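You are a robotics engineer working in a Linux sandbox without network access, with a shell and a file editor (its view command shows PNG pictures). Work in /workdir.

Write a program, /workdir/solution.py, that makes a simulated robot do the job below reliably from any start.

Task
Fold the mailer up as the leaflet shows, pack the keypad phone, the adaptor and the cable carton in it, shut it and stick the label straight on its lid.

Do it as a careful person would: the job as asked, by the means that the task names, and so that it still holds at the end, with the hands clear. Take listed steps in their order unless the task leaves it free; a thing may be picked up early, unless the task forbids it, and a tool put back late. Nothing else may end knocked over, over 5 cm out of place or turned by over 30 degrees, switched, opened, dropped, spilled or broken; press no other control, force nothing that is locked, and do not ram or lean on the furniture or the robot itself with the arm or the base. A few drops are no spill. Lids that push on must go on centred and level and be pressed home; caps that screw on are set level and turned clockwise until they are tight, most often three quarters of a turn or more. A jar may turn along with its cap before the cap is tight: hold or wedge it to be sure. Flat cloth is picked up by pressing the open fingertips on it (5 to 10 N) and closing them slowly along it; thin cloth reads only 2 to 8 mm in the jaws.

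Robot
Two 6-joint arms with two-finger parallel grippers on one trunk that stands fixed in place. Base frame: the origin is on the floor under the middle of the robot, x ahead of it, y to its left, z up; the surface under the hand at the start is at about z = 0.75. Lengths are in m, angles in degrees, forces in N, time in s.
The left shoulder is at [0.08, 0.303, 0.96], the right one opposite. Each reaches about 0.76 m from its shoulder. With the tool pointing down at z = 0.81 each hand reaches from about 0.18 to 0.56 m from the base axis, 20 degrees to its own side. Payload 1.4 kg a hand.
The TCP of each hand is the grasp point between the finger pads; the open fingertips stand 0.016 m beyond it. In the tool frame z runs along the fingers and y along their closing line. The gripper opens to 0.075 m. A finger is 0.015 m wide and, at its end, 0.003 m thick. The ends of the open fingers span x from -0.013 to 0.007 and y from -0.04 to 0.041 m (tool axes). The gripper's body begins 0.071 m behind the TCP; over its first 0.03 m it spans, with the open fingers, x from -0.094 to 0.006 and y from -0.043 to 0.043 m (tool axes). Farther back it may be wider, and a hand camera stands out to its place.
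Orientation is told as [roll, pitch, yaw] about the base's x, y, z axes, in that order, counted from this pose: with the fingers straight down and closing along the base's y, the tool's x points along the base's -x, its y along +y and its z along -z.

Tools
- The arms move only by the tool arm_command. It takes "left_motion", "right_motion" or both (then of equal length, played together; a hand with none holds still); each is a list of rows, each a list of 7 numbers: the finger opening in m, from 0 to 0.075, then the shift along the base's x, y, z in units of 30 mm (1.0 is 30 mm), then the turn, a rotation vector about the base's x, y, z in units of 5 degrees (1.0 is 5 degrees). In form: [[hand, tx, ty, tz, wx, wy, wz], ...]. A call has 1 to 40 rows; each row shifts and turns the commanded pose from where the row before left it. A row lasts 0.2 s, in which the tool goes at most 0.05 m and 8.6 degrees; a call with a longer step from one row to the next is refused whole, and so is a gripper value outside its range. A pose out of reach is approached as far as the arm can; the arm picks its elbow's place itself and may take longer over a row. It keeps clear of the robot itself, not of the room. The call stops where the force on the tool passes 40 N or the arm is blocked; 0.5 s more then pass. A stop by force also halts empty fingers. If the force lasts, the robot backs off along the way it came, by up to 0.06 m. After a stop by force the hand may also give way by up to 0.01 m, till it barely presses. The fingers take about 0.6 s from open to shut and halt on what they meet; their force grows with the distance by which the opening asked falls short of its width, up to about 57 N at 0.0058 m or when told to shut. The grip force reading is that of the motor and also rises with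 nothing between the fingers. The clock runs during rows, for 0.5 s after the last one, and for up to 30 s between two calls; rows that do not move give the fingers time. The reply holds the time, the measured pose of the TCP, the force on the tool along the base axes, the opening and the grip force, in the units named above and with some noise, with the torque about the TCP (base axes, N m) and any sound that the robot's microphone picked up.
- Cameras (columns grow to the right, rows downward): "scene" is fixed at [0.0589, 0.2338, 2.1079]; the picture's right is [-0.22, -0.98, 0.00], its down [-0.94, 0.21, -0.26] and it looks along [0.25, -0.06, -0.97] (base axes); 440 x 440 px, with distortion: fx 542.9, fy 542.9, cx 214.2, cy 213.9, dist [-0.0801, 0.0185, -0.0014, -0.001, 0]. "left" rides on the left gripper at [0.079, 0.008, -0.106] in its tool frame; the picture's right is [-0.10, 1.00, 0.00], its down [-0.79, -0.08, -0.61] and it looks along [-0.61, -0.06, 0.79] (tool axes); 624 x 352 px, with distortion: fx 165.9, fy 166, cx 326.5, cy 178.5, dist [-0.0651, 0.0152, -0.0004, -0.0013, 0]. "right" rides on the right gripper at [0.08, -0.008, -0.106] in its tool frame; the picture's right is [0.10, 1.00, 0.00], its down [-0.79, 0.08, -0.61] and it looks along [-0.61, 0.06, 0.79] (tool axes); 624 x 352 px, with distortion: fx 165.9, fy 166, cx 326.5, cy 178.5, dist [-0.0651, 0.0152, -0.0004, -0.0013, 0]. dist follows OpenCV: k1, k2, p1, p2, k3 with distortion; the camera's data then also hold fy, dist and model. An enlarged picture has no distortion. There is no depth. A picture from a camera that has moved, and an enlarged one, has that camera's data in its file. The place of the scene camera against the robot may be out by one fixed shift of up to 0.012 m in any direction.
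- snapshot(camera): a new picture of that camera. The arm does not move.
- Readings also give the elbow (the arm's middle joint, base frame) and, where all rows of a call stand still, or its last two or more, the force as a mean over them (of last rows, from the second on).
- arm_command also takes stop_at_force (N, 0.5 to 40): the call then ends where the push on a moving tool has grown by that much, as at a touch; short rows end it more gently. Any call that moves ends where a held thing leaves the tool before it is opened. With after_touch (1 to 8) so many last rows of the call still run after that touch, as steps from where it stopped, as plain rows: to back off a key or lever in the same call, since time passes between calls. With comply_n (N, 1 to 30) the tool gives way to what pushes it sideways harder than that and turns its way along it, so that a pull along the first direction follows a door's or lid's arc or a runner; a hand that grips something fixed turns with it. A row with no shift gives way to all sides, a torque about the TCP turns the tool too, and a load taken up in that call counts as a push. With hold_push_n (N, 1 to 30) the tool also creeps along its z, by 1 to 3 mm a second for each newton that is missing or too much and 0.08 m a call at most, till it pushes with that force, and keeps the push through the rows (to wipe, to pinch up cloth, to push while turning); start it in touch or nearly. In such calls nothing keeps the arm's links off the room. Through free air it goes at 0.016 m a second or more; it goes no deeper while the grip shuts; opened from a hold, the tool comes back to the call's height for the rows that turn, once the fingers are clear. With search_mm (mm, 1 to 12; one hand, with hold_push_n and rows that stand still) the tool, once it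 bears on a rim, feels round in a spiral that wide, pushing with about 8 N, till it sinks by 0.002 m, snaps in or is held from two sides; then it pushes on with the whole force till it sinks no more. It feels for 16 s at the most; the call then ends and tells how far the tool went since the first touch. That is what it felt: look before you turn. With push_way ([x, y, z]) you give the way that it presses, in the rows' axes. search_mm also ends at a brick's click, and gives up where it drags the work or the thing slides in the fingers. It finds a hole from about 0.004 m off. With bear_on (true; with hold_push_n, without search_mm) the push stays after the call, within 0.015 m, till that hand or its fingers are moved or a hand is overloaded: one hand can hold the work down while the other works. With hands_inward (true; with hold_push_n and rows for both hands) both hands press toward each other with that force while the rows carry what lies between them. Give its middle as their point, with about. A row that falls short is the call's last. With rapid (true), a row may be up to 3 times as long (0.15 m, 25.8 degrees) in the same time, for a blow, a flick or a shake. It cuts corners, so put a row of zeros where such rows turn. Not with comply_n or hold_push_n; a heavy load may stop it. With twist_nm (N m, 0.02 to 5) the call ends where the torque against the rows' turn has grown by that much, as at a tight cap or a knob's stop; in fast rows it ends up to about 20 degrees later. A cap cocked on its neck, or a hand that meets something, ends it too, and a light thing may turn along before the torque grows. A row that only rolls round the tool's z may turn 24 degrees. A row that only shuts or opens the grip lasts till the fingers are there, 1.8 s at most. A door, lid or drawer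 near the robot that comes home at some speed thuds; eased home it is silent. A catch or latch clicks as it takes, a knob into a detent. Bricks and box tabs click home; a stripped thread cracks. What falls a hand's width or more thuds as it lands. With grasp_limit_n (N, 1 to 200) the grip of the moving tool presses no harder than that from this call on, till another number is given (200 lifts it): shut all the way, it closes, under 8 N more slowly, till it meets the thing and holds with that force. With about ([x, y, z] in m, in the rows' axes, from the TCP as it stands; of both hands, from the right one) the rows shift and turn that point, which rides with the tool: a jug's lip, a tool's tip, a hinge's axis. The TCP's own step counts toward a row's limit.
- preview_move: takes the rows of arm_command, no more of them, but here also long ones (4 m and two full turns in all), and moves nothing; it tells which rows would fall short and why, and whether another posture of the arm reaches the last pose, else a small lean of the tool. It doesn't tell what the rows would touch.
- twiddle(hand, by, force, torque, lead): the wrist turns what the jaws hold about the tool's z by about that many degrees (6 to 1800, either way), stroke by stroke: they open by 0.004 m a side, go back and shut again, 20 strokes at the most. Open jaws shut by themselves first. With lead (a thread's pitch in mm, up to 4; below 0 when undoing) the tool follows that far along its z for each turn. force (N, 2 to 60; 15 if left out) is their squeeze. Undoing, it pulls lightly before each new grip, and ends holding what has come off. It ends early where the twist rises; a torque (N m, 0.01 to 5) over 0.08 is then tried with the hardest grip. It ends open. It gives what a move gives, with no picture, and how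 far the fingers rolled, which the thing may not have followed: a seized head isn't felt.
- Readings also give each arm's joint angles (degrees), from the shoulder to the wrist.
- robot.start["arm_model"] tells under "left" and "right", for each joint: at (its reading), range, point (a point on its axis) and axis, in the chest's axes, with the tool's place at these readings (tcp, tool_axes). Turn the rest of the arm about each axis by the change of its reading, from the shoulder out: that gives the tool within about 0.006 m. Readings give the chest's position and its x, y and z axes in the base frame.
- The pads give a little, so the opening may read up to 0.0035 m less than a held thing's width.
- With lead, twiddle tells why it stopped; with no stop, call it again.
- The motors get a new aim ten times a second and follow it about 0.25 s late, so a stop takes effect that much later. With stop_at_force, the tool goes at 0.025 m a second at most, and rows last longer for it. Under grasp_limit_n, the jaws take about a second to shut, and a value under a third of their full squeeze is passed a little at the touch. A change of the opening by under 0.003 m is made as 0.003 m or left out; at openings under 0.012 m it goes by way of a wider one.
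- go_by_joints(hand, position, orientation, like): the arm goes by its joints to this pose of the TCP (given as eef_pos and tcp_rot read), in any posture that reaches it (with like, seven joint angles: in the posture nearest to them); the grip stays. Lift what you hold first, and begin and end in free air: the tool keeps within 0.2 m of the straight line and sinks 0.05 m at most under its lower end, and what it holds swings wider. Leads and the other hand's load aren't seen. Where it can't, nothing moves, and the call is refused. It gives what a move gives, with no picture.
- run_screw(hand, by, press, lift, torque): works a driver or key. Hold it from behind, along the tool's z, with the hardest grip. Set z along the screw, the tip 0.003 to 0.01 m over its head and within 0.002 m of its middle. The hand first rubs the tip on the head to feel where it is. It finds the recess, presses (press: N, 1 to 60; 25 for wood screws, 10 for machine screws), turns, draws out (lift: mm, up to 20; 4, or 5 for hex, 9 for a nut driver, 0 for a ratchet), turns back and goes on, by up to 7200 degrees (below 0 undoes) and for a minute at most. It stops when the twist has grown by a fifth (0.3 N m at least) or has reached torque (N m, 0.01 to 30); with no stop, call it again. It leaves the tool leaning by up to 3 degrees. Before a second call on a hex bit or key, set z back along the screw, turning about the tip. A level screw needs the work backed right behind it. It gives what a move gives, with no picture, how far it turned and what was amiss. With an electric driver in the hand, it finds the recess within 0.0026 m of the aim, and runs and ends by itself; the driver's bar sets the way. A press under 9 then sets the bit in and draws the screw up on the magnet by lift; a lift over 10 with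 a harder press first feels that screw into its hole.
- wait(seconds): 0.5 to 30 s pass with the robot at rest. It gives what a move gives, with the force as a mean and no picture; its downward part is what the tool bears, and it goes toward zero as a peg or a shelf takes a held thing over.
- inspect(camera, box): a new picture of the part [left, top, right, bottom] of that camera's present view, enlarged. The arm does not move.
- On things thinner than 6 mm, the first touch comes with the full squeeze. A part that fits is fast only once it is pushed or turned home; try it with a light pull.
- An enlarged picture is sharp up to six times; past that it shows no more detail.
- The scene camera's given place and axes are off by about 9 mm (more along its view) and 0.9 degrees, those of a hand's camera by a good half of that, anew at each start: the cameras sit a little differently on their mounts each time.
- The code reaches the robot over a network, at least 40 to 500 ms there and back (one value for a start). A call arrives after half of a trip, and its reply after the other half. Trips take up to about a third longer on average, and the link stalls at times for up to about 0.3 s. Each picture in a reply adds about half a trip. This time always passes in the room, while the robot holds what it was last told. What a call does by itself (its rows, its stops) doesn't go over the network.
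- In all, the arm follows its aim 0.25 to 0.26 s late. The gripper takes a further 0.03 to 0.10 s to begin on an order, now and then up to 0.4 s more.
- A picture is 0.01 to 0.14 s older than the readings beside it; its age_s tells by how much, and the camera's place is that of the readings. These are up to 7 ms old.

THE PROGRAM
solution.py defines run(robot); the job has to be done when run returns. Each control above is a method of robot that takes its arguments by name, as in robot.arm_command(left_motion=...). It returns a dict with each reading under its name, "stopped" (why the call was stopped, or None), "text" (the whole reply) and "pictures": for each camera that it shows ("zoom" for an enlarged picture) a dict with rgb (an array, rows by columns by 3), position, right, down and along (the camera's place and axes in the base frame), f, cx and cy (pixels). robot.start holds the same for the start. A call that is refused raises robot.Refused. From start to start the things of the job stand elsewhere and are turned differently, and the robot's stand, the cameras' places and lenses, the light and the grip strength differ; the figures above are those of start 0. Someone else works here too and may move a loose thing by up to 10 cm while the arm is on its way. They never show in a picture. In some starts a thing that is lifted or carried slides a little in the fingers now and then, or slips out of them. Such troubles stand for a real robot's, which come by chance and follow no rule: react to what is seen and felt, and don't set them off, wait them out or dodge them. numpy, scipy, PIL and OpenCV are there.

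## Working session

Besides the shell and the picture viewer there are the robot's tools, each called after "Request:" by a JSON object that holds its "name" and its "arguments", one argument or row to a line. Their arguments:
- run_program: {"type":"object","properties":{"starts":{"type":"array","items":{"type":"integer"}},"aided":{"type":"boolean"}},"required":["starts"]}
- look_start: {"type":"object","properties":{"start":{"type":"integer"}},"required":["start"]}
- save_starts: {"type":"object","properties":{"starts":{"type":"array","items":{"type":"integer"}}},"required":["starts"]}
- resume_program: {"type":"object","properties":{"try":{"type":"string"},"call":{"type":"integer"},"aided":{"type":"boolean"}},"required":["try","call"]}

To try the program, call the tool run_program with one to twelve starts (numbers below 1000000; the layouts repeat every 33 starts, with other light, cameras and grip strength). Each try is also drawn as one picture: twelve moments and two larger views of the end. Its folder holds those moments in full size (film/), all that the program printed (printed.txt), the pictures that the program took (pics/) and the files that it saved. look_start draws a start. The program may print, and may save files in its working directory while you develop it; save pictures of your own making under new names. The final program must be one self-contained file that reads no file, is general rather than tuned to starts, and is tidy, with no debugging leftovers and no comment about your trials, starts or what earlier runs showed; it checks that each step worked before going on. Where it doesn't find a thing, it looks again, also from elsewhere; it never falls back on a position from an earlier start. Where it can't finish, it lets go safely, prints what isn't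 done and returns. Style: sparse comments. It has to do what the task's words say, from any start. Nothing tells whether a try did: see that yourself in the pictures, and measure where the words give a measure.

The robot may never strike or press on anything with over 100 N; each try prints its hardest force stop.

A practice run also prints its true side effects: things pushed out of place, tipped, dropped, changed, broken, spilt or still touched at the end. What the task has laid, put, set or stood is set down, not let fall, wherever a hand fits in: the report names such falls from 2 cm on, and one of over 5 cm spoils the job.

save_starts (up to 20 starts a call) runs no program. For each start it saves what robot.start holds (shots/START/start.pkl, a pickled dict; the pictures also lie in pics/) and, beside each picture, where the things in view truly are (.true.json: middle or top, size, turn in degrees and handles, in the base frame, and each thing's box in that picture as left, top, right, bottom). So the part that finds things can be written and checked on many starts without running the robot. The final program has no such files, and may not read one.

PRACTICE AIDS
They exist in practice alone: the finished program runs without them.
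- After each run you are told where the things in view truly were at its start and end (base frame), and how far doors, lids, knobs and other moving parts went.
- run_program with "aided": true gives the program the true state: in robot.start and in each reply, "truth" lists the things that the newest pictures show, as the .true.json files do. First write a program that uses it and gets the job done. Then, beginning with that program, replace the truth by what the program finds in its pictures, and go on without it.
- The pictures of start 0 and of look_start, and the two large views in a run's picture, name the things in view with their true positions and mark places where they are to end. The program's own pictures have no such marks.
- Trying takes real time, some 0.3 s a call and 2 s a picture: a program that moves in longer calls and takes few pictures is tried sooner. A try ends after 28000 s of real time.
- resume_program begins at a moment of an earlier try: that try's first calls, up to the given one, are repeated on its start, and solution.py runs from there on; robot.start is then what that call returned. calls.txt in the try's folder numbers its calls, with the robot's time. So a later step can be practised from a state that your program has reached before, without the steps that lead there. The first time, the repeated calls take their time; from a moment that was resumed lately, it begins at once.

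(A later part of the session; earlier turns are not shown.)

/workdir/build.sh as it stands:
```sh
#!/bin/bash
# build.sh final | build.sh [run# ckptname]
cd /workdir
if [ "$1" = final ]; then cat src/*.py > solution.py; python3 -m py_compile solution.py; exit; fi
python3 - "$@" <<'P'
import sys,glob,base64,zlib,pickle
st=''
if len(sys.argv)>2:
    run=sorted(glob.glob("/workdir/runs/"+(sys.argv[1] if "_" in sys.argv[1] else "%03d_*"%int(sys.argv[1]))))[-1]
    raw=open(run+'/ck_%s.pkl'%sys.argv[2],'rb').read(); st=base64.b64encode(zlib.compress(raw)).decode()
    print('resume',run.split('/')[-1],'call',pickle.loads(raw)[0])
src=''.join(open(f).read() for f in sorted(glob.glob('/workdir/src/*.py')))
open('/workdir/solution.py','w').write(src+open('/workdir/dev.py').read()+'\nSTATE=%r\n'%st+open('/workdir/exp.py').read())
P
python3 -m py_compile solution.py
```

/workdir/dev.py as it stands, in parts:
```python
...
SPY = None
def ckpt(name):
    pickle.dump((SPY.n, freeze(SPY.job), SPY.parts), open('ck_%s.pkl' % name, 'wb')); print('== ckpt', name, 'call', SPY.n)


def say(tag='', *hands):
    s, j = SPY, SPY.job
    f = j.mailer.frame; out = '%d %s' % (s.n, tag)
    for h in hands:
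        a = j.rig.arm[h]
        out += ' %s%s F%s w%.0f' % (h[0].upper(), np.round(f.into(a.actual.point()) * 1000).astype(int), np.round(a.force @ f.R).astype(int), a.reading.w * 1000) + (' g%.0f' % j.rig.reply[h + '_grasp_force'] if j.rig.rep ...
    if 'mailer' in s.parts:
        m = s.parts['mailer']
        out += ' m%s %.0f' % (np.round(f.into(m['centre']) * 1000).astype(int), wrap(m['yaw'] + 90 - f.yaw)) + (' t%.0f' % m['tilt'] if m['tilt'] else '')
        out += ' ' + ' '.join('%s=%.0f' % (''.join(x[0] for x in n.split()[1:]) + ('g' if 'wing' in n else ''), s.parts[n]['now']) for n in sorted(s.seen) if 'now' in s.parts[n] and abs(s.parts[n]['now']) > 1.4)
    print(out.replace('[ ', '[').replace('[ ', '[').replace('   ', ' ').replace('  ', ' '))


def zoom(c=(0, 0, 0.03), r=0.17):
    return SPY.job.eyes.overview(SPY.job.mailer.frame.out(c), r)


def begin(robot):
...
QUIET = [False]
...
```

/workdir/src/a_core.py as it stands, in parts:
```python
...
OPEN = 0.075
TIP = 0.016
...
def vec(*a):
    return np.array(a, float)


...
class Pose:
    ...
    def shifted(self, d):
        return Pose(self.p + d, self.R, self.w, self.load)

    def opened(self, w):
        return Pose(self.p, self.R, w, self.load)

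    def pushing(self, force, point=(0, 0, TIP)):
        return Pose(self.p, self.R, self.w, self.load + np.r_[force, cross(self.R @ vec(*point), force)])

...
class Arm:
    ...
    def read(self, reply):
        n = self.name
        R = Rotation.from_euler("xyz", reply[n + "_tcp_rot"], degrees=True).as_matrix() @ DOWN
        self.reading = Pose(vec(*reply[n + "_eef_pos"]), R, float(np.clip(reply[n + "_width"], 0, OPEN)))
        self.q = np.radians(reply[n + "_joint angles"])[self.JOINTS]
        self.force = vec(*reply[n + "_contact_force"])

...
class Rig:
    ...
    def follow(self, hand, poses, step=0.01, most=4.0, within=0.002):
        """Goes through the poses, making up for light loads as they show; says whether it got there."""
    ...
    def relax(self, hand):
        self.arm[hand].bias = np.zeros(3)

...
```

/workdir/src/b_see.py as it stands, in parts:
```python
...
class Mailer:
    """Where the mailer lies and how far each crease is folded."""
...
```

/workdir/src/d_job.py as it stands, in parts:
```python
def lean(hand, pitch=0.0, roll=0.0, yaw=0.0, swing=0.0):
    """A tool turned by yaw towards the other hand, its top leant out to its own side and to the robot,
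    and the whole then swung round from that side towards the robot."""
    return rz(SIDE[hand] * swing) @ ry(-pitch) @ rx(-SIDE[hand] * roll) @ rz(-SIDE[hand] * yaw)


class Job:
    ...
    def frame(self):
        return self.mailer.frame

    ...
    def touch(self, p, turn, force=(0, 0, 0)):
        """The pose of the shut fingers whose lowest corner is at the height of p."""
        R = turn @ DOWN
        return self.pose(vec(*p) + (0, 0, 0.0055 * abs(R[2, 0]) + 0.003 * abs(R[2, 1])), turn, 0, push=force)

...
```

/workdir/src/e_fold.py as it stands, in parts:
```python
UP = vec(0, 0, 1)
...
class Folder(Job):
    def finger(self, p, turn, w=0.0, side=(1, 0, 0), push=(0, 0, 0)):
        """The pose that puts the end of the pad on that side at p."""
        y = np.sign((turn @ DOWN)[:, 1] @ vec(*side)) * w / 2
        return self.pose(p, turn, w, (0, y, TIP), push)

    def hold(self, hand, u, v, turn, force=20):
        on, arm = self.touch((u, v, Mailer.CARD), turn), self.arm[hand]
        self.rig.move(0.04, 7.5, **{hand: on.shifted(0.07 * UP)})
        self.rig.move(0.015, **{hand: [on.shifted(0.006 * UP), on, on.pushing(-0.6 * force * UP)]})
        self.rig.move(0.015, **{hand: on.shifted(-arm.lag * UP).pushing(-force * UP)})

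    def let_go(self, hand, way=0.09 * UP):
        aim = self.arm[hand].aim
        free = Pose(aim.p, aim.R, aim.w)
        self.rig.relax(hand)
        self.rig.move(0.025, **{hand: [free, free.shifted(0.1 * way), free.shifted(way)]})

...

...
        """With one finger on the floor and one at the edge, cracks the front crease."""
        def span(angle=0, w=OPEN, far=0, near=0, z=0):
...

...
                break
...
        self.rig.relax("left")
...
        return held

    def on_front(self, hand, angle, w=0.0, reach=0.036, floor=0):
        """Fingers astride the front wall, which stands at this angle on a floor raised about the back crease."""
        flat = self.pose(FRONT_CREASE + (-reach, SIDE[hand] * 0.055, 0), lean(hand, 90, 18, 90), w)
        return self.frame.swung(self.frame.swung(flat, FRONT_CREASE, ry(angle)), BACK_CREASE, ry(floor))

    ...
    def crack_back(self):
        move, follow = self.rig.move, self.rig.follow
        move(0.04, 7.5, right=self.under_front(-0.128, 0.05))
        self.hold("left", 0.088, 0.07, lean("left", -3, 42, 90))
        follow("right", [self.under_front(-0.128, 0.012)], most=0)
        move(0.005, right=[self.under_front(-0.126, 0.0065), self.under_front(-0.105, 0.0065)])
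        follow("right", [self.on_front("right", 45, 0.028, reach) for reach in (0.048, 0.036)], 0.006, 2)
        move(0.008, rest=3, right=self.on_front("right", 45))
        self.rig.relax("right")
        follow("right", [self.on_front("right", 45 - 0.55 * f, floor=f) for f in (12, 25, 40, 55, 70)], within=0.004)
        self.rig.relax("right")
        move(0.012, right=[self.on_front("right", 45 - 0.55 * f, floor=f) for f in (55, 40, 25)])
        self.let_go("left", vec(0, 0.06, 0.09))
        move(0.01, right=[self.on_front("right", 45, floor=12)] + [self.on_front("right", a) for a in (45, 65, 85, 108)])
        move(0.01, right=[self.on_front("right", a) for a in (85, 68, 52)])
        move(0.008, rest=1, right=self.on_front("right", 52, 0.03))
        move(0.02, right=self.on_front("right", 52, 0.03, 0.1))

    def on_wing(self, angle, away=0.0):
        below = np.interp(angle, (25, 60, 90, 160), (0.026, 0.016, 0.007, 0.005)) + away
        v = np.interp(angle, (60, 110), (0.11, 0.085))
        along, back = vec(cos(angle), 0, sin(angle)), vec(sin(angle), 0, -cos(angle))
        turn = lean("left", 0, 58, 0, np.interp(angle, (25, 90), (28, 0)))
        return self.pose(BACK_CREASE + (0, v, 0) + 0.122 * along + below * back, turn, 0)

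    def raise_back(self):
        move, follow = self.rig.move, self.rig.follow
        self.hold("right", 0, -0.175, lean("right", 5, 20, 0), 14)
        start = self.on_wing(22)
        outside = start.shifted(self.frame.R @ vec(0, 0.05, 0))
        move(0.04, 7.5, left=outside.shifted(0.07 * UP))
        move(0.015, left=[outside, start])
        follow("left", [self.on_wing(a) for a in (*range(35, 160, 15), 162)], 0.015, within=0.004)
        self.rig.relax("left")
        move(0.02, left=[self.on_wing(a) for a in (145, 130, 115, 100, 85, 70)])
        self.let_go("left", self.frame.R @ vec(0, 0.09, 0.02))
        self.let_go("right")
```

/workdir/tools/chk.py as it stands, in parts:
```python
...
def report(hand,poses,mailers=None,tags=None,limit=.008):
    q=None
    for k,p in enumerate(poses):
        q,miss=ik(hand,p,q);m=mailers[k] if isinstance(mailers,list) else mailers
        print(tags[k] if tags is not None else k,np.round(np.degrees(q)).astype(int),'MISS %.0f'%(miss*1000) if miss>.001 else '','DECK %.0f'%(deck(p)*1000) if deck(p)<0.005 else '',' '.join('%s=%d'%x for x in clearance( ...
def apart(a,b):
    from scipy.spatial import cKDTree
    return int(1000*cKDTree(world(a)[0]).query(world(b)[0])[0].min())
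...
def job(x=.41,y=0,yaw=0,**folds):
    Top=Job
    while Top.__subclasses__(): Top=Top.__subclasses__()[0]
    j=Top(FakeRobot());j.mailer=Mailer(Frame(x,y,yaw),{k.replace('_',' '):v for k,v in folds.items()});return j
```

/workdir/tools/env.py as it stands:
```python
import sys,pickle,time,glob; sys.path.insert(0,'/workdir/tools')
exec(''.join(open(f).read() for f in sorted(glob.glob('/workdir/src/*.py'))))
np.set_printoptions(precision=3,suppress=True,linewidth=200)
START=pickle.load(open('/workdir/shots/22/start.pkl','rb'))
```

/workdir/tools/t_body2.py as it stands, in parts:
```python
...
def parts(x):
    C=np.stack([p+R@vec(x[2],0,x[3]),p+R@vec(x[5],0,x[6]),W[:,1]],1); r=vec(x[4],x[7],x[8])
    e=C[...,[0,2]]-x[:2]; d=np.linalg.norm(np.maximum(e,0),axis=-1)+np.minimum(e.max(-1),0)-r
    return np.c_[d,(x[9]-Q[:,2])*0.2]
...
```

Request:
{"name": "resume_program", "arguments": {
  "try": "037_start22",
  "call": 63,
  "aided": true
}}

```text
start 22: the program ran to its end; ended at 120 s after 15 calls; force stops 0; side effects: none; picture: runs/039_start22/film.png
truly, at the start (base frame, m): mailer middle [0.383, -0.005, 0.751], turned -96.0 degrees; keypad phone middle [0.407, 0.303, 0.758], turned 165.0 degrees; mailer inside top [0.387, -0.005, 0.753], turned -96.0 degrees; adaptor middle [0.557, 0.204, 0.761], turned -84.0 degrees; cable carton middle [0.68, 0.129, 0.759], turned 166.0 degrees; label middle [0.544, -0.313, 0.825], turned -106.0 degrees; mailer right front ear middle [0.287, -0.111, 0.751], turned to -0.0 degrees (shut 90.0, open 0.0); mailer right outer wall middle [0.369, -0.132, 0.751], turned to -0.0 degrees (shut 90.0, open 0.0); mailer right wall top middle [0.365, -0.166, 0.751], turned to 0.0 degrees (shut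 90.0, open 0.0); mailer front wall middle [0.299, 0.005, 0.751], turned to -0.0 degrees (shut 90.0, open 0.0); mailer right inner wall middle [0.361, -0.2, 0.751], turned to 0.0 degrees (shut 90.0, open 0.0); mailer right back ear middle [0.454, -0.13, 0.751], turned to 0.0 degrees (shut 90.0, open 0.0); mailer back wall middle [0.468, -0.014, 0.751], turned to -0.0 degrees (shut 90.0, open 0.0); mailer left front ear middle [0.313, 0.12, 0.751], turned to -0.0 degrees (shut 90.0, open 0.0); mailer left wall top middle [0.401, 0.157, 0.751], turned to 0.0 degrees (shut 90.0, open 0.0); mailer left inner wall middle [0.405, 0.191, 0.751], turned to 0.0 degrees (shut 90.0, open 0.0)
truly, at the end (base frame, m): mailer middle [0.418, 0.009, 0.752], turned -93.0 degrees; keypad phone middle [0.407, 0.303, 0.758], turned 165.0 degrees; mailer inside top [0.422, 0.008, 0.753], turned -93.0 degrees; adaptor middle [0.557, 0.204, 0.761], turned -84.0 degrees; cable carton middle [0.68, 0.129, 0.759], turned 166.0 degrees; label middle [0.544, -0.313, 0.825], turned -106.0 degrees; mailer left front ear middle [0.341, 0.129, 0.756], turned to 0.1 degrees (shut 90.0, open 0.0); mailer front wall middle [0.333, 0.013, 0.756], turned to 8.5 degrees (shut 90.0, open 0.0); mailer left outer wall middle [0.425, 0.136, 0.752], turned to 0.1 degrees (shut 90.0, open 0.0); mailer left wall top middle [0.427, 0.171, 0.752], turned to -0.0 degrees (shut 90.0, open 0.0); mailer left inner wall middle [0.429, 0.205, 0.752], turned to -0.0 degrees (shut 90.0, open 0.0); mailer left back ear middle [0.508, 0.12, 0.752], turned to 0.0 degrees (shut 90.0, open 0.0); mailer back wall middle [0.504, 0.004, 0.752], turned to -0.0 degrees (shut 90.0, open 0.0); mailer right front ear middle [0.328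, -0.103, 0.756], turned to 0.0 degrees (shut 90.0, open 0.0); mailer right outer wall middle [0.411, -0.119, 0.752], turned to 0.0 degrees (shut 90.0, open 0.0); mailer left lid wing middle [0.593, 0.107, 0.752], turned to 0.1 degrees (shut 90.0, open 0.0)
truly, parts that move: mailer right front ear turns from 90 (shut) to 0 (open) degrees: -0 at the start, -0 to -0 on the way, 0 at the end; mailer right outer wall turns from 90 (shut) to 0 (open) degrees: -0 at the start, -0 to -0 on the way, 0 at the end; mailer right wall top turns from 90 (shut) to 0 (open) degrees: 0 at the start, 0 to 0 on the way, 0 at the end; mailer front wall turns from 90 (shut) to 0 (open) degrees: -0 at the start, -0 to 17.8 on the way, 8.5 at the end; mailer right inner wall turns from 90 (shut) to 0 (open) degrees: 0 at the start, 0 to 0 on the way, 0 at the end; mailer right back ear turns from 90 (shut) to 0 (open) degrees: 0 at the start, 0 to 0 on the way, 0 at the end; mailer back wall turns from 90 (shut) to 0 (open) degrees: -0 at the start, -0 to -0 on the way, -0 at the end; mailer left front ear turns from 90 (shut) to 0 (open) degrees: -0 at the start, -0 to 0.1 on the way, 0.1 at the end
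64 run+5 L[-79 74 29] F[-1 1 0] w75 m[11 -3 2] -0 
65 follow+4 L[-81 74 6] F[0 0 1] w75 m[11 -3 2] -0 
66 follow+4 L[-84 78 8] F[0 1 -1] w75 m[11 -3 2] -0 
67 follow+4 L[-80 74 9] F[-1 1 -1] w75 m[11 -3 2] -0 
68 run+7 L[-82 74 2] F[2 -1 10] w75 m[11 -3 2] -0 
69 run+8 L[-86 75 -2] F[4 -2 22] w74 m[11 -3 2] -0 
70 run+10 L[-84 75 -1] F[-1 -1 22] w75 m[11 -3 1] -0 
71 run+10 L[-83 76 -1] F[-2 -1 22] w70 g11 m[10 -3 1] -0 
72 run+10 L[-83 76 0] F[-3 -1 20] w69 g20 m[10 -3 1] -0 
73 run+12 L[-83 76 -1] F[-2 -1 21] w69 g19 m[10 -3 2] -0 
74 run+13 L[-81 76 10] F[-2 0 12] w67 g9 m[10 -3 1] -0 fw=18
75 run+14 L[-75 75 18] F[-1 -1 14] w66 m[9 -3 2] -0 fw=8
76 run+15 L[-73 74 25] F[-1 1 0] w66 m[9 -3 2] -0 fw=8
77 run+16 L[-74 75 28] F[-1 0 -1] w75 m[9 -3 2] -0 fw=8
78 run+18 L[-78 75 56] F[3 -2 0] w75 m[9 -3 2] -0 fw=8
== ckpt pried call 78
```

```bash
cd /workdir
python3 - <<'E'
s=open('src/e_fold.py').read()
i=s.index('    def pry_front(self):'); k=s.index('    def on_front(')
s=s[:i]+'''    def squeeze(self, hand):
        return self.rig.reply[hand + "_grasp_force"]

    def pry_front(self, u=-0.043):
        """With one finger on the floor and one at the edge, cracks the front crease."""
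        def span(angle=0, w=OPEN, far=0, near=0, z=0):
            gap = min(OPEN, w + 0.003)
            pose = self.finger((u, 0.075, Mailer.CARD + z), lean("left", 2.5 - angle, 0, 90), gap, push=-far * UP)
            return pose.pushing(-near * UP, (0, -gap / 2, TIP)).opened(w)

        move, notch = self.rig.move, 0.0032
        move(0.04, 7.5, left=span(z=0.04))
        self.rig.follow("left", [span(z=0.008)], 0.015, 0)
        move(0.01, left=[span(far=3, near=2), span(far=15, near=4)])
        for w in OPEN - notch * np.arange(1, 5):
            move(1, rest=1, left=span(0, w, 15, 4))
            if self.squeeze("left") > 13:
                break
        lifts = np.interp(range(0, 36, 4), (0, 8, 16, 32), (0, 3, 4, 2))
        move(1, 5, left=[span(4 * k, w - notch * (1 + k // 5), 19, -lift) for k, lift in enumerate(lifts)])
        held = self.squeeze("left") > 5
        move(1, left=span(32, w - 2 * notch, 2))
        self.rig.relax("left")
        move(1, rest=1, left=span(32, OPEN, z=0.002))
        move(0.02, left=[span(30, z=0.02), span(15, z=0.07)])
        return held

'''+s[k:]
open('src/e_fold.py','w').write(s)
E
cat > exp.py <<'E'
def run(robot):
    j=begin(robot)
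    ok=j.pry_front(); print(ok); ckpt('pried')
    if not ok: return
    j.crack_back(); ckpt('cracked')
    if SPY.parts['mailer back wall']['now']<10: return
    j.raise_back(); ckpt('back'); zoom((0.03,0,0.08),0.25)
E
./build.sh 37 cal
```

```text
resume 037_start22 call 63
```

Request:
{"name": "resume_program", "arguments": {
  "try": "037_start22",
  "call": 63,
  "aided": true
}}

```text
start 22: the program ran to its end; ended at 204 s after 57 calls; force stops 0; side effects: none; picture: runs/040_start22/film.png
truly, at the start (base frame, m): mailer middle [0.383, -0.005, 0.751], turned -96.0 degrees; keypad phone middle [0.407, 0.303, 0.758], turned 165.0 degrees; mailer inside top [0.387, -0.005, 0.753], turned -96.0 degrees; adaptor middle [0.557, 0.204, 0.761], turned -84.0 degrees; cable carton middle [0.68, 0.129, 0.759], turned 166.0 degrees; label middle [0.544, -0.313, 0.825], turned -106.0 degrees; mailer right front ear middle [0.287, -0.111, 0.751], turned to -0.0 degrees (shut 90.0, open 0.0); mailer right outer wall middle [0.369, -0.132, 0.751], turned to -0.0 degrees (shut 90.0, open 0.0); mailer right wall top middle [0.365, -0.166, 0.751], turned to 0.0 degrees (shut 90.0, open 0.0); mailer front wall middle [0.299, 0.005, 0.751], turned to -0.0 degrees (shut 90.0, open 0.0); mailer right inner wall middle [0.361, -0.2, 0.751], turned to 0.0 degrees (shut 90.0, open 0.0); mailer right back ear middle [0.454, -0.13, 0.751], turned to 0.0 degrees (shut 90.0, open 0.0); mailer back wall middle [0.468, -0.014, 0.751], turned to -0.0 degrees (shut 90.0, open 0.0); mailer left front ear middle [0.313, 0.12, 0.751], turned to -0.0 degrees (shut 90.0, open 0.0); mailer left wall top middle [0.401, 0.157, 0.751], turned to 0.0 degrees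 (shut 90.0, open 0.0); mailer left inner wall middle [0.405, 0.191, 0.751], turned to 0.0 degrees (shut 90.0, open 0.0)
truly, at the end (base frame, m): mailer middle [0.506, -0.028, 0.763], turned -83.0 degrees; keypad phone middle [0.407, 0.303, 0.758], turned 165.0 degrees; mailer inside top [0.51, -0.028, 0.764], turned -83.0 degrees; adaptor middle [0.563, 0.207, 0.761], turned -80.0 degrees; cable carton middle [0.681, 0.136, 0.759], turned 172.0 degrees; label middle [0.544, -0.313, 0.825], turned -106.0 degrees; mailer right front ear middle [0.45, -0.152, 0.8], turned to 1.1 degrees (shut 90.0, open 0.0); mailer left inner wall middle [0.483, 0.167, 0.764], turned to 0.9 degrees (shut 90.0, open 0.0); mailer front wall middle [0.435, -0.037, 0.8], turned to 41.3 degrees (shut 90.0, open 0.0); mailer right outer wall middle [0.521, -0.155, 0.764], turned to 0.6 degrees (shut 90.0, open 0.0); mailer right wall top middle [0.525, -0.189, 0.764], turned to 0.3 degrees (shut 90.0, open 0.0); mailer left wall top middle [0.487, 0.133, 0.763], turned to 0.8 degrees (shut 90.0, open 0.0); mailer right inner wall middle [0.529, -0.223, 0.765], turned to 0.3 degrees (shut 90.0, open 0.0); mailer left outer wall middle [0.491, 0.098, 0.763], turned to 0.0 degrees (shut 90.0, open 0.0); mailer left back ear middle [0.574, 0.097, 0.758], turned to 1.2 degrees (shut 90.0, open 0.0); mailer left front ear middle [0.422, 0.079, 0.799], turned to 0.4 degrees (shut 90.0, open 0.0)
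truly, parts that move: mailer right front ear turns from 90 (shut) to 0 (open) degrees: -0 at the start, -1.2 to 1.4 on the way, 1.1 at the end; mailer right outer wall turns from 90 (shut) to 0 (open) degrees: -0 at the start, -0 to 2.1 on the way, 0.6 at the end; mailer right wall top turns from 90 (shut) to 0 (open) degrees: 0 at the start, 0 to 0.3 on the way, 0.3 at the end; mailer front wall turns from 90 (shut) to 0 (open) degrees: -0 at the start, -0 to 101.3 on the way, 41.3 at the end; mailer right inner wall turns from 90 (shut) to 0 (open) degrees: 0 at the start, 0 to 0.3 on the way, 0.3 at the end; mailer right back ear turns from 90 (shut) to 0 (open) degrees: 0 at the start, 0 to 0 on the way, 0 at the end; mailer back wall turns from 90 (shut) to 0 (open) degrees: -0 at the start, -0.1 to 61.5 on the way, 22.5 at the end; mailer left front ear turns from 90 (shut) to 0 (open) degrees: -0 at the start, -0 to 0.5 on the way, 0.4 at the end
5
87 crack_bac+7 R[-73 -54 36] F[-2 -2 0] w2 g56 m[16 -5 6] -1 t5 bw=5 fw=37
88 follow+4 R[-69 -53 57] F[3 0 -3] w2 g56 m[18 -5 16] -1 t16 bw=16 fw=32 low=2
89 follow+4 R[-60 -54 76] F[5 3 -6] w2 g57 m[21 -4 24] -1 t25 bw=25 fw=29 low=3
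90 follow+4 R[-42 -55 100] F[5 4 -8] w2 g56 m[29 -5 36] -1 t39 bw=38 fw=23 low=3
91 follow+4 R[-26 -55 113] F[2 1 -8] w2 g56 m[34 -5 41] -1 t47 bw=47 fw=23 low=3
92 follow+4 R[-4 -57 126] F[-2 -3 -7] w2 g56 m[41 -5 48] -1 t57 bw=57 fw=22 low=3
93 follow+4 R[2 -57 131] F[-2 0 -8] w2 g56 m[44 -5 49] -1 t61 bw=60 fw=18 low=3
94 follow+4 R[4 -57 133] F[-1 0 -9] w2 g56 m[45 -5 51] -1 t62 bw=61 fw=16 low=3
95 follow+4 R[5 -57 133] F[1 1 -7] w2 g56 m[45 -5 51] -1 t63 bw=62 fw=16 low=3
96 crack_bac+11 R[-56 -54 84] F[2 3 1] w2 g56 m[22 -4 29] -1 t30 bw=30 fw=24 low=3
97 let_go+4 L[84 129 90] F[1 0 -2] w0 g43 m[22 -4 29] -1 t30 fw=24
98 crack_bac+13 R[-34 -53 41] F[-3 -2 2] w2 g56 m[22 -1 5] -0 t3 fw=101
99 crack_bac+14 R[-77 -56 30] F[1 -1 2] w2 g56 m[11 -7 1] -1 fw=52
100 crack_bac+15 R[-77 -56 30] F[0 0 2] w30 m[11 -7 5] -1 t4 fw=50
101 crack_bac+16 R[-117 -54 80] F[-1 0 0] w30 m[11 -7 11] -1 t10 bw=25 fw=50
== ckpt cracked call 101
102 hold+2 R[-1 -172 77] F[0 0 -1] w0 g44 m[59 -54 24] 19 t25 fw=51
103 hold+3 R[-32 -173 -1] F[-1 1 13] w0 g43 m[94 -38 8] 9 t3 fw=39 liw=2 low=4 lwt=2 row=2
104 hold+4 R[-32 -173 -2] F[-1 1 19] w0 g43 m[94 -38 8] 9 t3 fw=39 liw=2 low=4 lwt=2 row=2
105 raise_bac+5 L[178 158 90] F[5 1 -1] w0 g42 m[94 -38 8] 9 t3 fw=39 liw=2 low=4 lwt=2 row=2
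106 raise_bac+6 L[175 109 18] F[4 0 -2] w0 g43 m[94 -38 8] 9 t3 bw=22 fw=39 liw=2 low=4 lwt=2 row=2
107 follow+4 L[168 110 48] F[0 0 -1] w0 g43 m[91 -39 2] 10 bw=22 fw=39
108 follow+4 L[146 109 82] F[-2 -2 0] w0 g43 m[91 -39 2] 10 fw=39
109 follow+4 L[119 107 106] F[-2 0 0] w0 g43 m[91 -39 2] 10 fw=39
110 follow+4 L[84 100 117] F[1 0 0] w0 g43 m[91 -39 2] 10 fw=39
111 follow+4 L[50 93 123] F[-1 0 0] w0 g44 m[91 -39 2] 10 fw=39
112 follow+4 L[18 84 119] F[3 1 -1] w0 g43 m[91 -39 2] 10 fw=39
113 follow+4 L[-11 85 106] F[2 2 0] w0 g43 m[91 -39 2] 10 fw=39
114 follow+4 L[-36 85 84] F[3 1 -2] w0 g43 m[91 -39 2] 10 fw=39
115 follow+4 L[-56 85 59] F[1 1 1] w0 g43 m[91 -39 2] 10 fw=39
116 follow+4 L[-60 85 45] F[0 1 1] w0 g43 m[91 -39 2] 10 fw=39
117 raise_bac+9 L[108 103 113] F[-3 0 1] w0 g43 m[91 -39 2] 10 fw=39
118 let_go+4 L[108 195 130] F[-4 -2 0] w0 g43 m[91 -39 2] 10 fw=39
119 let_go+4 R[-1 -170 91] F[-1 1 -1] w0 g43 m[99 -36 13] 10 t12 fw=41
== ckpt back call 119
```

```bash
cd /workdir
head -26 runs/040_start22/printed.txt | cut -c1-110
python3 - <<'E'
s=open('src/e_fold.py').read()
s=s.replace('''        move(0.008, rest=1, right=self.on_front("right", 52, 0.03))
        move(0.02, right=self.on_front("right", 52, 0.03, 0.1))
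''','')
i=s.index('    def raise_back(self):')
s=s[:i]+'''    def raise_back(self):
        move, follow = self.rig.move, self.rig.follow
        start = self.on_wing(20)
        outside = start.shifted(self.frame.R @ vec(0, 0.05, 0))
        move(0.04, 7.5, left=outside.shifted(0.07 * UP))
        move(0.015, left=[outside, start, self.on_wing(30)])
        move(0.008, rest=1, right=self.on_front("right", 52, 0.03))
        away = self.on_front("right", 52, 0.03, 0.09)
        move(0.03, right=[away, away.shifted(0.06 * UP)])
        self.hold("right", 0, -0.175, lean("right", 5, 20, 0), 14, 0.12)
        follow("left", [self.on_wing(a) for a in (*range(45, 160, 20), 162)], 0.015, within=0.004)
        self.rig.relax("left")
        move(0.02, left=[self.on_wing(a) for a in (145, 130, 115, 100, 85, 70)])
        self.let_go("left", self.frame.R @ vec(0, 0.09, 0.02))
        self.let_go("right", 0.12 * UP)
'''
s=s.replace("def hold(self, hand, u, v, turn, force=20):","def hold(self, hand, u, v, turn, force=20, over=0.07):").replace("**{hand: on.shifted(0.07 * UP)})","**{hand: on.shifted(over * UP)})")
open('src/e_fold.py','w').write(s)
E
cat > exp.py <<'E'
def run(robot):
    j=begin(robot)
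    QUIET[0]=True
    j.crack_back(); ckpt('cracked'); QUIET[0]=False
    j.raise_back(); ckpt('back'); zoom((0.03,0,0.08),0.25)
E
./build.sh 40 pried
```

```text
64 pry_front+8 L[-78 74 39] F[-2 2 0] w75 m[11 -3 2] -0 
65 follow+4 L[-81 75 7] F[0 -1 1] w75 m[11 -3 2] -0 
66 follow+4 L[-81 75 8] F[0 0 -1] w75 m[11 -3 2] -0 
67 pry_front+10 L[-86 76 -1] F[1 -1 22] w75 m[10 -3 1] -0 
68 pry_front+12 L[-86 76 -1] F[0 0 22] w73 g5 m[10 -3 1] -0 
69 pry_front+12 L[-83 77 -1] F[-3 -1 22] w70 g8 m[9 -3 1] -0 
70 pry_front+12 L[-84 77 -1] F[-2 -1 22] w67 g9 m[10 -3 2] -0 
71 pry_front+12 L[-85 77 0] F[-3 -1 23] w64 g9 m[11 -4 2] -0 
72 pry_front+16 L[-77 77 17] F[-2 0 16] w58 g13 m[12 -4 1] -1 fw=32
73 pry_front+18 L[-75 75 20] F[-1 0 0] w56 m[12 -4 1] -1 fw=11
74 pry_front+20 L[-81 74 25] F[3 -1 0] w75 m[15 -5 2] -1 fw=11
75 pry_front+21 L[-80 76 78] F[4 -2 0] w75 m[15 -5 2] -1 fw=11
True
== ckpt pried call 75
76 crack_bac+2 R[-118 -55 57] F[-1 -1 1] w28 m[15 -5 2] -1 fw=11
77 hold+2 L[89 69 78] F[-1 0 0] w0 g43 m[15 -5 2] -1 fw=11
78 hold+3 L[86 71 3] F[3 1 16] w0 g43 m[15 -5 2] -1 fw=11
79 hold+4 L[83 73 -1] F[1 0 25] w0 g43 m[15 -5 2] -1 fw=11
80 follow+4 R[-119 -55 19] F[1 1 1] w28 m[15 -5 2] -1 fw=11
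81 follow+4 R[-116 -56 19] F[0 0 1] w28 m[15 -5 2] -1 fw=11
82 crack_bac+5 R[-94 -55 14] F[-1 0 0] w28 m[15 -5 2] -1 fw=11
83 follow+4 R[-93 -55 32] F[-1 0 0] w28 m[15 -5 5] -1 t4 bw=4 fw=14
84 follow+4 R[-81 -58 23] F[-3 -1 0] w28 m[16 -5 5] -1 t4 bw=4 fw=15
85 follow+4 R[-80 -57 25] F[-2 -1 -3] w28 m[16 -5 5] -1 t4 bw=4 fw=15
86 follow+4 R[-79 -55 26] F[-1 0 0] w28 m[16 -5 6] -1 t5 bw=5 fw=15
87 crack_bac+7 R[-73 -54 36] F[-2 -2 0] w2 g56 m[16 -5 6] -1 t5 bw=5 fw=37
resume 040_start22 call 75
```

```bash
cd /workdir; python3 - <<'E'
s=open('src/e_fold.py').read()
s=s.replace('''        for w in OPEN - notch * np.arange(1, 5):
            move(1, rest=1, left=span(0, w, 15, 4))
            if self.squeeze("left") > 13:''','''        for w in OPEN - notch * np.arange(1, 4):
            move(1, rest=1, left=span(0, w, 15, 4))
            if self.squeeze("left") > 7.5 and w < 0.07:''')
open('src/e_fold.py','w').write(s)
s=open('dev.py').read()
s=s.replace("if j.rig.reply[h + '_grasp_force'] > 2 else","if j.rig.reply[h + '_grasp_force'] > 2 and a.reading.w > .001 else")
open('dev.py','w').write(s)
E
./build.sh 40 pried
```

```text
resume 040_start22 call 75
```

Request:
{"name": "resume_program", "arguments": {
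  "try": "040_start22",
  "call": 75,
  "aided": true
}}

```text
start 22: the program ran to its end; ended at 201 s after 42 calls; force stops 0; side effects: none; picture: runs/041_start22/film.png
truly, at the start (base frame, m): mailer middle [0.383, -0.005, 0.751], turned -96.0 degrees; keypad phone middle [0.407, 0.303, 0.758], turned 165.0 degrees; mailer inside top [0.387, -0.005, 0.753], turned -96.0 degrees; adaptor middle [0.557, 0.204, 0.761], turned -84.0 degrees; cable carton middle [0.68, 0.129, 0.759], turned 166.0 degrees; label middle [0.544, -0.313, 0.825], turned -106.0 degrees; mailer right front ear middle [0.287, -0.111, 0.751], turned to -0.0 degrees (shut 90.0, open 0.0); mailer right outer wall middle [0.369, -0.132, 0.751], turned to -0.0 degrees (shut 90.0, open 0.0); mailer right wall top middle [0.365, -0.166, 0.751], turned to 0.0 degrees (shut 90.0, open 0.0); mailer front wall middle [0.299, 0.005, 0.751], turned to -0.0 degrees (shut 90.0, open 0.0); mailer right inner wall middle [0.361, -0.2, 0.751], turned to 0.0 degrees (shut 90.0, open 0.0); mailer right back ear middle [0.454, -0.13, 0.751], turned to 0.0 degrees (shut 90.0, open 0.0); mailer back wall middle [0.468, -0.014, 0.751], turned to -0.0 degrees (shut 90.0, open 0.0); mailer left front ear middle [0.313, 0.12, 0.751], turned to -0.0 degrees (shut 90.0, open 0.0); mailer left wall top middle [0.401, 0.157, 0.751], turned to 0.0 degrees (shut 90.0, open 0.0); mailer left inner wall middle [0.405, 0.191, 0.751], turned to 0.0 degrees (shut 90.0, open 0.0)
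truly, at the end (base frame, m): mailer middle [0.42, 0.002, 0.752], turned -94.0 degrees; keypad phone middle [0.407, 0.303, 0.758], turned 165.0 degrees; mailer inside top [0.424, 0.002, 0.753], turned -94.0 degrees; adaptor middle [0.557, 0.204, 0.761], turned -84.0 degrees; cable carton middle [0.68, 0.129, 0.759], turned 166.0 degrees; label middle [0.544, -0.313, 0.825], turned -106.0 degrees; mailer right wall top middle [0.408, -0.16, 0.752], turned to -0.7 degrees (shut 90.0, open 0.0); mailer right inner wall middle [0.406, -0.194, 0.752], turned to 0.7 degrees (shut 90.0, open 0.0); mailer right outer wall middle [0.411, -0.125, 0.752], turned to 0.0 degrees (shut 90.0, open 0.0); mailer right front ear middle [0.339, -0.108, 0.776], turned to 0.0 degrees (shut 90.0, open 0.0); mailer left lid wing middle [0.586, 0.098, 0.801], turned to 1.1 degrees (shut 90.0, open 0.0); mailer right back ear middle [0.493, -0.119, 0.764], turned to 0.2 degrees (shut 90.0, open 0.0); mailer left back ear middle [0.509, 0.112, 0.764], turned to 0.2 degrees (shut 90.0, open 0.0); mailer left inner wall middle [0.434, 0.198, 0.752], turned to -0.2 degrees (shut 90.0, open 0.0); mailer left wall top middle [0.432, 0.164, 0.752], turned to -0.0 degrees (shut 90.0, open 0.0); mailer left outer wall middle [0.429, 0.129, 0.752], turned to 0.2 degrees (shut 90.0, open 0.0)
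truly, parts that move: mailer right front ear turns from 90 (shut) to 0 (open) degrees: -0 at the start, -0 to -0 on the way, 0 at the end; mailer right outer wall turns from 90 (shut) to 0 (open) degrees: -0 at the start, -0 to 2.6 on the way, 0 at the end; mailer right wall top turns from 90 (shut) to 0 (open) degrees: 0 at the start, -0.8 to 1.3 on the way, -0.7 at the end; mailer front wall turns from 90 (shut) to 0 (open) degrees: -0 at the start, -0 to 101.3 on the way, 50 at the end; mailer right inner wall turns from 90 (shut) to 0 (open) degrees: 0 at the start, 0 to 1.2 on the way, 0.7 at the end; mailer right back ear turns from 90 (shut) to 0 (open) degrees: 0 at the start, 0 to 0.2 on the way, 0.2 at the end; mailer back wall turns from 90 (shut) to 0 (open) degrees: -0 at the start, -0.1 to 61 on the way, 30.2 at the end; mailer left front ear turns from 90 (shut) to 0 (open) degrees: -0 at the start, -0 to 0.5 on the way, 0.4 at the end
== ckpt cracked call 99
100 raise_bac+4 L[178 156 85] F[4 1 0] w0 m[13 -6 1] -0 fw=52
101 raise_bac+5 L[172 112 32] F[1 -1 -3] w0 m[13 -7 3] -1 t1 bw=29 fw=53 llwg=3
102 raise_bac+6 R[-76 -56 30] F[0 0 1] w30 m[12 -9 2] -1 bw=28 fw=50 llwg=2
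103 raise_bac+8 R[-108 -53 134] F[1 0 -1] w30 m[12 -10 2] -1 bw=28 fw=50 llwg=2
104 hold+2 R[ 1 -175 127] F[-3 0 0] w0 m[12 -10 1] -1 bw=28 llwg=2
105 hold+3 R[-2 -176 1] F[0 -1 12] w0 m[12 -10 2] -1 bw=28 llwg=2
106 hold+4 R[-3 -176 0] F[0 0 18] w0 m[12 -10 2] -1 bw=28 llwg=2
107 follow+4 L[156 111 66] F[1 0 -2] w0 m[12 -11 12] -1 t5 bw=30 llwg=3 row=3
108 follow+4 L[119 107 107] F[-3 -1 0] w0 m[12 -10 2] -1 
109 follow+4 L[71 97 122] F[6 1 0] w0 m[12 -10 2] -1 
110 follow+4 L[30 85 121] F[3 1 -1] w0 m[12 -10 2] -1 
111 follow+4 L[-12 85 105] F[4 1 -1] w0 m[12 -10 2] -1 
112 follow+4 L[-45 83 76] F[3 1 0] w0 m[12 -10 2] -1 fw=50
113 follow+4 L[-61 85 45] F[0 0 2] w0 m[12 -10 2] -1 fw=50
114 raise_bac+12 L[109 104 114] F[-2 0 0] w0 m[12 -10 2] -1 
115 let_go+4 L[109 194 130] F[-3 -1 0] w0 m[12 -10 2] -1 
116 let_go+4 R[-1 -174 122] F[0 0 -2] w0 m[12 -10 2] -1 
== ckpt back call 116
```

```bash
cd /workdir
python3 - <<'E'
s=open('src/e_fold.py').read()
i=s.index('        self.hold("right", 0, -0.175')
s=s[:i]+'''        self.hold("right", -0.03, -0.06, lean("right", 12, 33, 90), 14, 0.11)
        follow("left", [self.on_wing(a) for a in (42, 55, 70, 85, 100, 115)], 0.015, within=0.005)
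        self.rig.relax("left")
        move(0.02, left=[self.on_wing(a) for a in (100, 85, 70, 58)])
        self.let_go("right", 0.11 * UP)
        self.hold("right", 0, -0.175, lean("right", 5, 20, 0), 14, 0.11)
        follow("left", [self.on_wing(a).pushing(-UP) for a in (72, 90, 108, 126, 144, 162)], 0.015, within=0.004)
        self.rig.relax("left")
        move(0.02, left=[self.on_wing(a) for a in (145, 130, 115, 100, 85, 70)])
        self.let_go("left", self.frame.R @ vec(0, 0.09, 0.02))
        self.let_go("right", 0.12 * UP)
'''
open('src/e_fold.py','w').write(s)
E
cat > /tmp/t.py <<'E'
exec(open('/workdir/tools/chk.py').read())
for y0 in (0,.11):
  j=job(.41,y0)
  H=j.touch((-.03,-.06,.003),lean("right", 12, 33, 90))
  report('right',[H,H.shifted(.11*UP)],[Mailer(j.frame,{'front':50,'back':b}) for b in (115,58)],limit=.02)
  print(apart(H,j.on_wing(115)))
E
python3 /tmp/t.py
cat > exp.py <<'E'
def run(robot):
    j=begin(robot)
    j.raise_back(); ckpt('back'); zoom((0.03,0,0.08),0.25)
E
./build.sh 41 cracked
```

```text
0 [ 32  28 128  -4  68 -56]   bench:tip=3 bench:fin=9 floor:tip=0 floor:fin=6 front:tip=19 front:fin=18 front:body=14 lid:body=-1 tuck:body=7 rfear:body=9 rwing:body=6
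1 [ 32  12 119  21  68 -56]   
107
0 [ 45  38 110   0  75 -44]   bench:tip=3 bench:fin=9 floor:tip=0 floor:fin=6 front:tip=19 front:fin=18 front:body=14 lid:body=-1 tuck:body=7 rfear:body=9 rwing:body=6
1 [ 45  25 101  22  75 -44]   
107
resume 041_start22 call 99
```

Request:
{"name": "resume_program", "arguments": {
  "try": "041_start22",
  "call": 99,
  "aided": true
}}

```text
start 22: the program ran to its end; ended at 219 s after 29 calls; force stops 0; side effects: none; picture: runs/042_start22/film.png
truly, at the start (base frame, m): mailer middle [0.383, -0.005, 0.751], turned -96.0 degrees; keypad phone middle [0.407, 0.303, 0.758], turned 165.0 degrees; mailer inside top [0.387, -0.005, 0.753], turned -96.0 degrees; adaptor middle [0.557, 0.204, 0.761], turned -84.0 degrees; cable carton middle [0.68, 0.129, 0.759], turned 166.0 degrees; label middle [0.544, -0.313, 0.825], turned -106.0 degrees; mailer right front ear middle [0.287, -0.111, 0.751], turned to -0.0 degrees (shut 90.0, open 0.0); mailer right outer wall middle [0.369, -0.132, 0.751], turned to -0.0 degrees (shut 90.0, open 0.0); mailer right wall top middle [0.365, -0.166, 0.751], turned to 0.0 degrees (shut 90.0, open 0.0); mailer front wall middle [0.299, 0.005, 0.751], turned to -0.0 degrees (shut 90.0, open 0.0); mailer right inner wall middle [0.361, -0.2, 0.751], turned to 0.0 degrees (shut 90.0, open 0.0); mailer right back ear middle [0.454, -0.13, 0.751], turned to 0.0 degrees (shut 90.0, open 0.0); mailer back wall middle [0.468, -0.014, 0.751], turned to -0.0 degrees (shut 90.0, open 0.0); mailer left front ear middle [0.313, 0.12, 0.751], turned to -0.0 degrees (shut 90.0, open 0.0); mailer left wall top middle [0.401, 0.157, 0.751], turned to 0.0 degrees (shut 90.0, open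 0.0); mailer left inner wall middle [0.405, 0.191, 0.751], turned to 0.0 degrees (shut 90.0, open 0.0)
truly, at the end (base frame, m): mailer middle [0.423, 0.0, 0.752], turned -96.0 degrees; keypad phone middle [0.407, 0.303, 0.758], turned 165.0 degrees; mailer inside top [0.427, -0.001, 0.753], turned -96.0 degrees; adaptor middle [0.552, 0.19, 0.761], turned -91.0 degrees; cable carton middle [0.68, 0.129, 0.759], turned 166.0 degrees; label middle [0.544, -0.313, 0.825], turned -106.0 degrees; mailer right wall top middle [0.407, -0.162, 0.752], turned to -0.6 degrees (shut 90.0, open 0.0); mailer right inner wall middle [0.403, -0.196, 0.752], turned to 0.6 degrees (shut 90.0, open 0.0); mailer right outer wall middle [0.41, -0.127, 0.752], turned to 0.0 degrees (shut 90.0, open 0.0); mailer right front ear middle [0.339, -0.109, 0.776], turned to 0.0 degrees (shut 90.0, open 0.0); mailer right back ear middle [0.493, -0.124, 0.763], turned to 0.2 degrees (shut 90.0, open 0.0); mailer left lid wing middle [0.591, 0.088, 0.804], turned to 25.3 degrees (shut 90.0, open 0.0); mailer left back ear middle [0.516, 0.107, 0.763], turned to 0.3 degrees (shut 90.0, open 0.0); mailer left inner wall middle [0.443, 0.195, 0.752], turned to -0.1 degrees (shut 90.0, open 0.0); mailer left wall top middle [0.44, 0.161, 0.752], turned to -0.1 degrees (shut 90.0, open 0.0); mailer left outer wall middle [0.436, 0.126, 0.752], turned to 0.1 degrees (shut 90.0, open 0.0)
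truly, parts that move: mailer right front ear turns from 90 (shut) to 0 (open) degrees: -0 at the start, -0 to -0 on the way, 0 at the end; mailer right outer wall turns from 90 (shut) to 0 (open) degrees: -0 at the start, -0 to 0.8 on the way, 0 at the end; mailer right wall top turns from 90 (shut) to 0 (open) degrees: 0 at the start, -0.6 to 0 on the way, -0.6 at the end; mailer front wall turns from 90 (shut) to 0 (open) degrees: -0 at the start, -0 to 101.3 on the way, 50.2 at the end; mailer right inner wall turns from 90 (shut) to 0 (open) degrees: 0 at the start, 0 to 0.7 on the way, 0.6 at the end; mailer right back ear turns from 90 (shut) to 0 (open) degrees: 0 at the start, 0 to 0.2 on the way, 0.2 at the end; mailer back wall turns from 90 (shut) to 0 (open) degrees: -0 at the start, -0 to 61 on the way, 22.3 at the end; mailer left front ear turns from 90 (shut) to 0 (open) degrees: -0 at the start, -0 to 0.5 on the way, 0.4 at the end
100 raise_bac+4 L[178 157 86] F[3 0 -1] w0 m[13 -6 1] -0 fw=52
101 raise_bac+5 L[172 111 34] F[1 -1 -1] w0 m[14 -7 3] -1 t2 bw=28 fw=53 llwg=3
102 raise_bac+6 R[-77 -56 29] F[-1 1 0] w30 m[12 -11 2] -1 bw=28 fw=50 llwg=2
103 raise_bac+8 R[-108 -52 136] F[2 1 0] w30 m[12 -11 2] -1 bw=28 fw=50 llwg=2
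104 hold+2 R[-28 -60 117] F[-2 -1 -1] w0 m[12 -11 2] -1 bw=28 fw=50 llwg=2
105 hold+3 R[-31 -62 5] F[-1 -1 13] w0 m[12 -12 1] -1 bw=28 fw=50 llwg=2
106 hold+4 R[-34 -63 3] F[-2 -1 18] w0 m[12 -11 1] -1 bw=28 fw=50 llwg=2
107 follow+4 L[159 112 55] F[0 1 -3] w0 m[12 -12 1] -1 bw=36 fw=50 llwg=7
108 follow+4 L[138 114 83] F[-3 -1 -3] w0 m[13 -12 2] -2 bw=48 fw=50 llwg=14 l=2
109 follow+4 L[116 106 113] F[5 1 -1] w0 m[14 -13 2] -3 bw=55 fw=50 llwg=36 l=3
110 follow+4 L[71 98 125] F[1 1 -1] w0 m[14 -13 1] -3 bw=23 fw=50 llwg=26
111 follow+4 L[36 86 129] F[4 2 0] w0 m[14 -13 1] -3 bw=22 fw=50
112 follow+4 L[5 83 119] F[3 0 -1] w0 m[14 -13 1] -3 bw=22 fw=50
113 follow+4 L[7 84 116] F[1 -1 0] w0 m[14 -13 1] -3 bw=22 fw=50
114 raise_bac+12 L[131 107 96] F[-4 0 1] w0 m[14 -13 1] -3 bw=22 fw=50 llwg=25
115 let_go+4 R[-28 -60 117] F[0 1 -1] w0 m[19 -13 22] -3 t22 bw=22 fw=50 llwg=25
116 hold+2 R[ 1 -175 116] F[-1 0 0] w0 m[19 -13 22] -3 t22 llwg=25
117 hold+3 R[-3 -178 2] F[0 1 9] w0 m[15 -13 1] -3 llwg=25
118 hold+4 R[-3 -177 1] F[1 -1 18] w0 m[15 -13 2] -3 llwg=25
119 follow+4 L[101 105 101] F[2 1 -1] w0 m[15 -13 2] -3 llwg=25
120 follow+4 L[63 94 121] F[5 1 -1] w0 m[15 -13 2] -3 llwg=25
121 follow+4 L[23 86 119] F[3 1 -1] w0 m[15 -13 2] -3 
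122 follow+4 L[-13 84 104] F[2 1 0] w0 m[15 -13 2] -3 
123 follow+4 L[-42 85 78] F[3 1 -1] w0 m[15 -13 2] -3 fw=50
124 follow+4 L[-61 85 43] F[-1 -1 2] w0 m[15 -13 2] -3 fw=50
125 raise_bac+17 L[110 103 110] F[-5 0 0] w0 m[15 -13 2] -3 llwg=25
126 let_go+4 L[107 196 129] F[-4 -2 0] w0 m[15 -13 2] -3 llwg=25
127 let_go+4 R[ 0 -174 122] F[-2 -1 -2] w0 m[15 -12 2] -3 llwg=25
== ckpt back call 127
```

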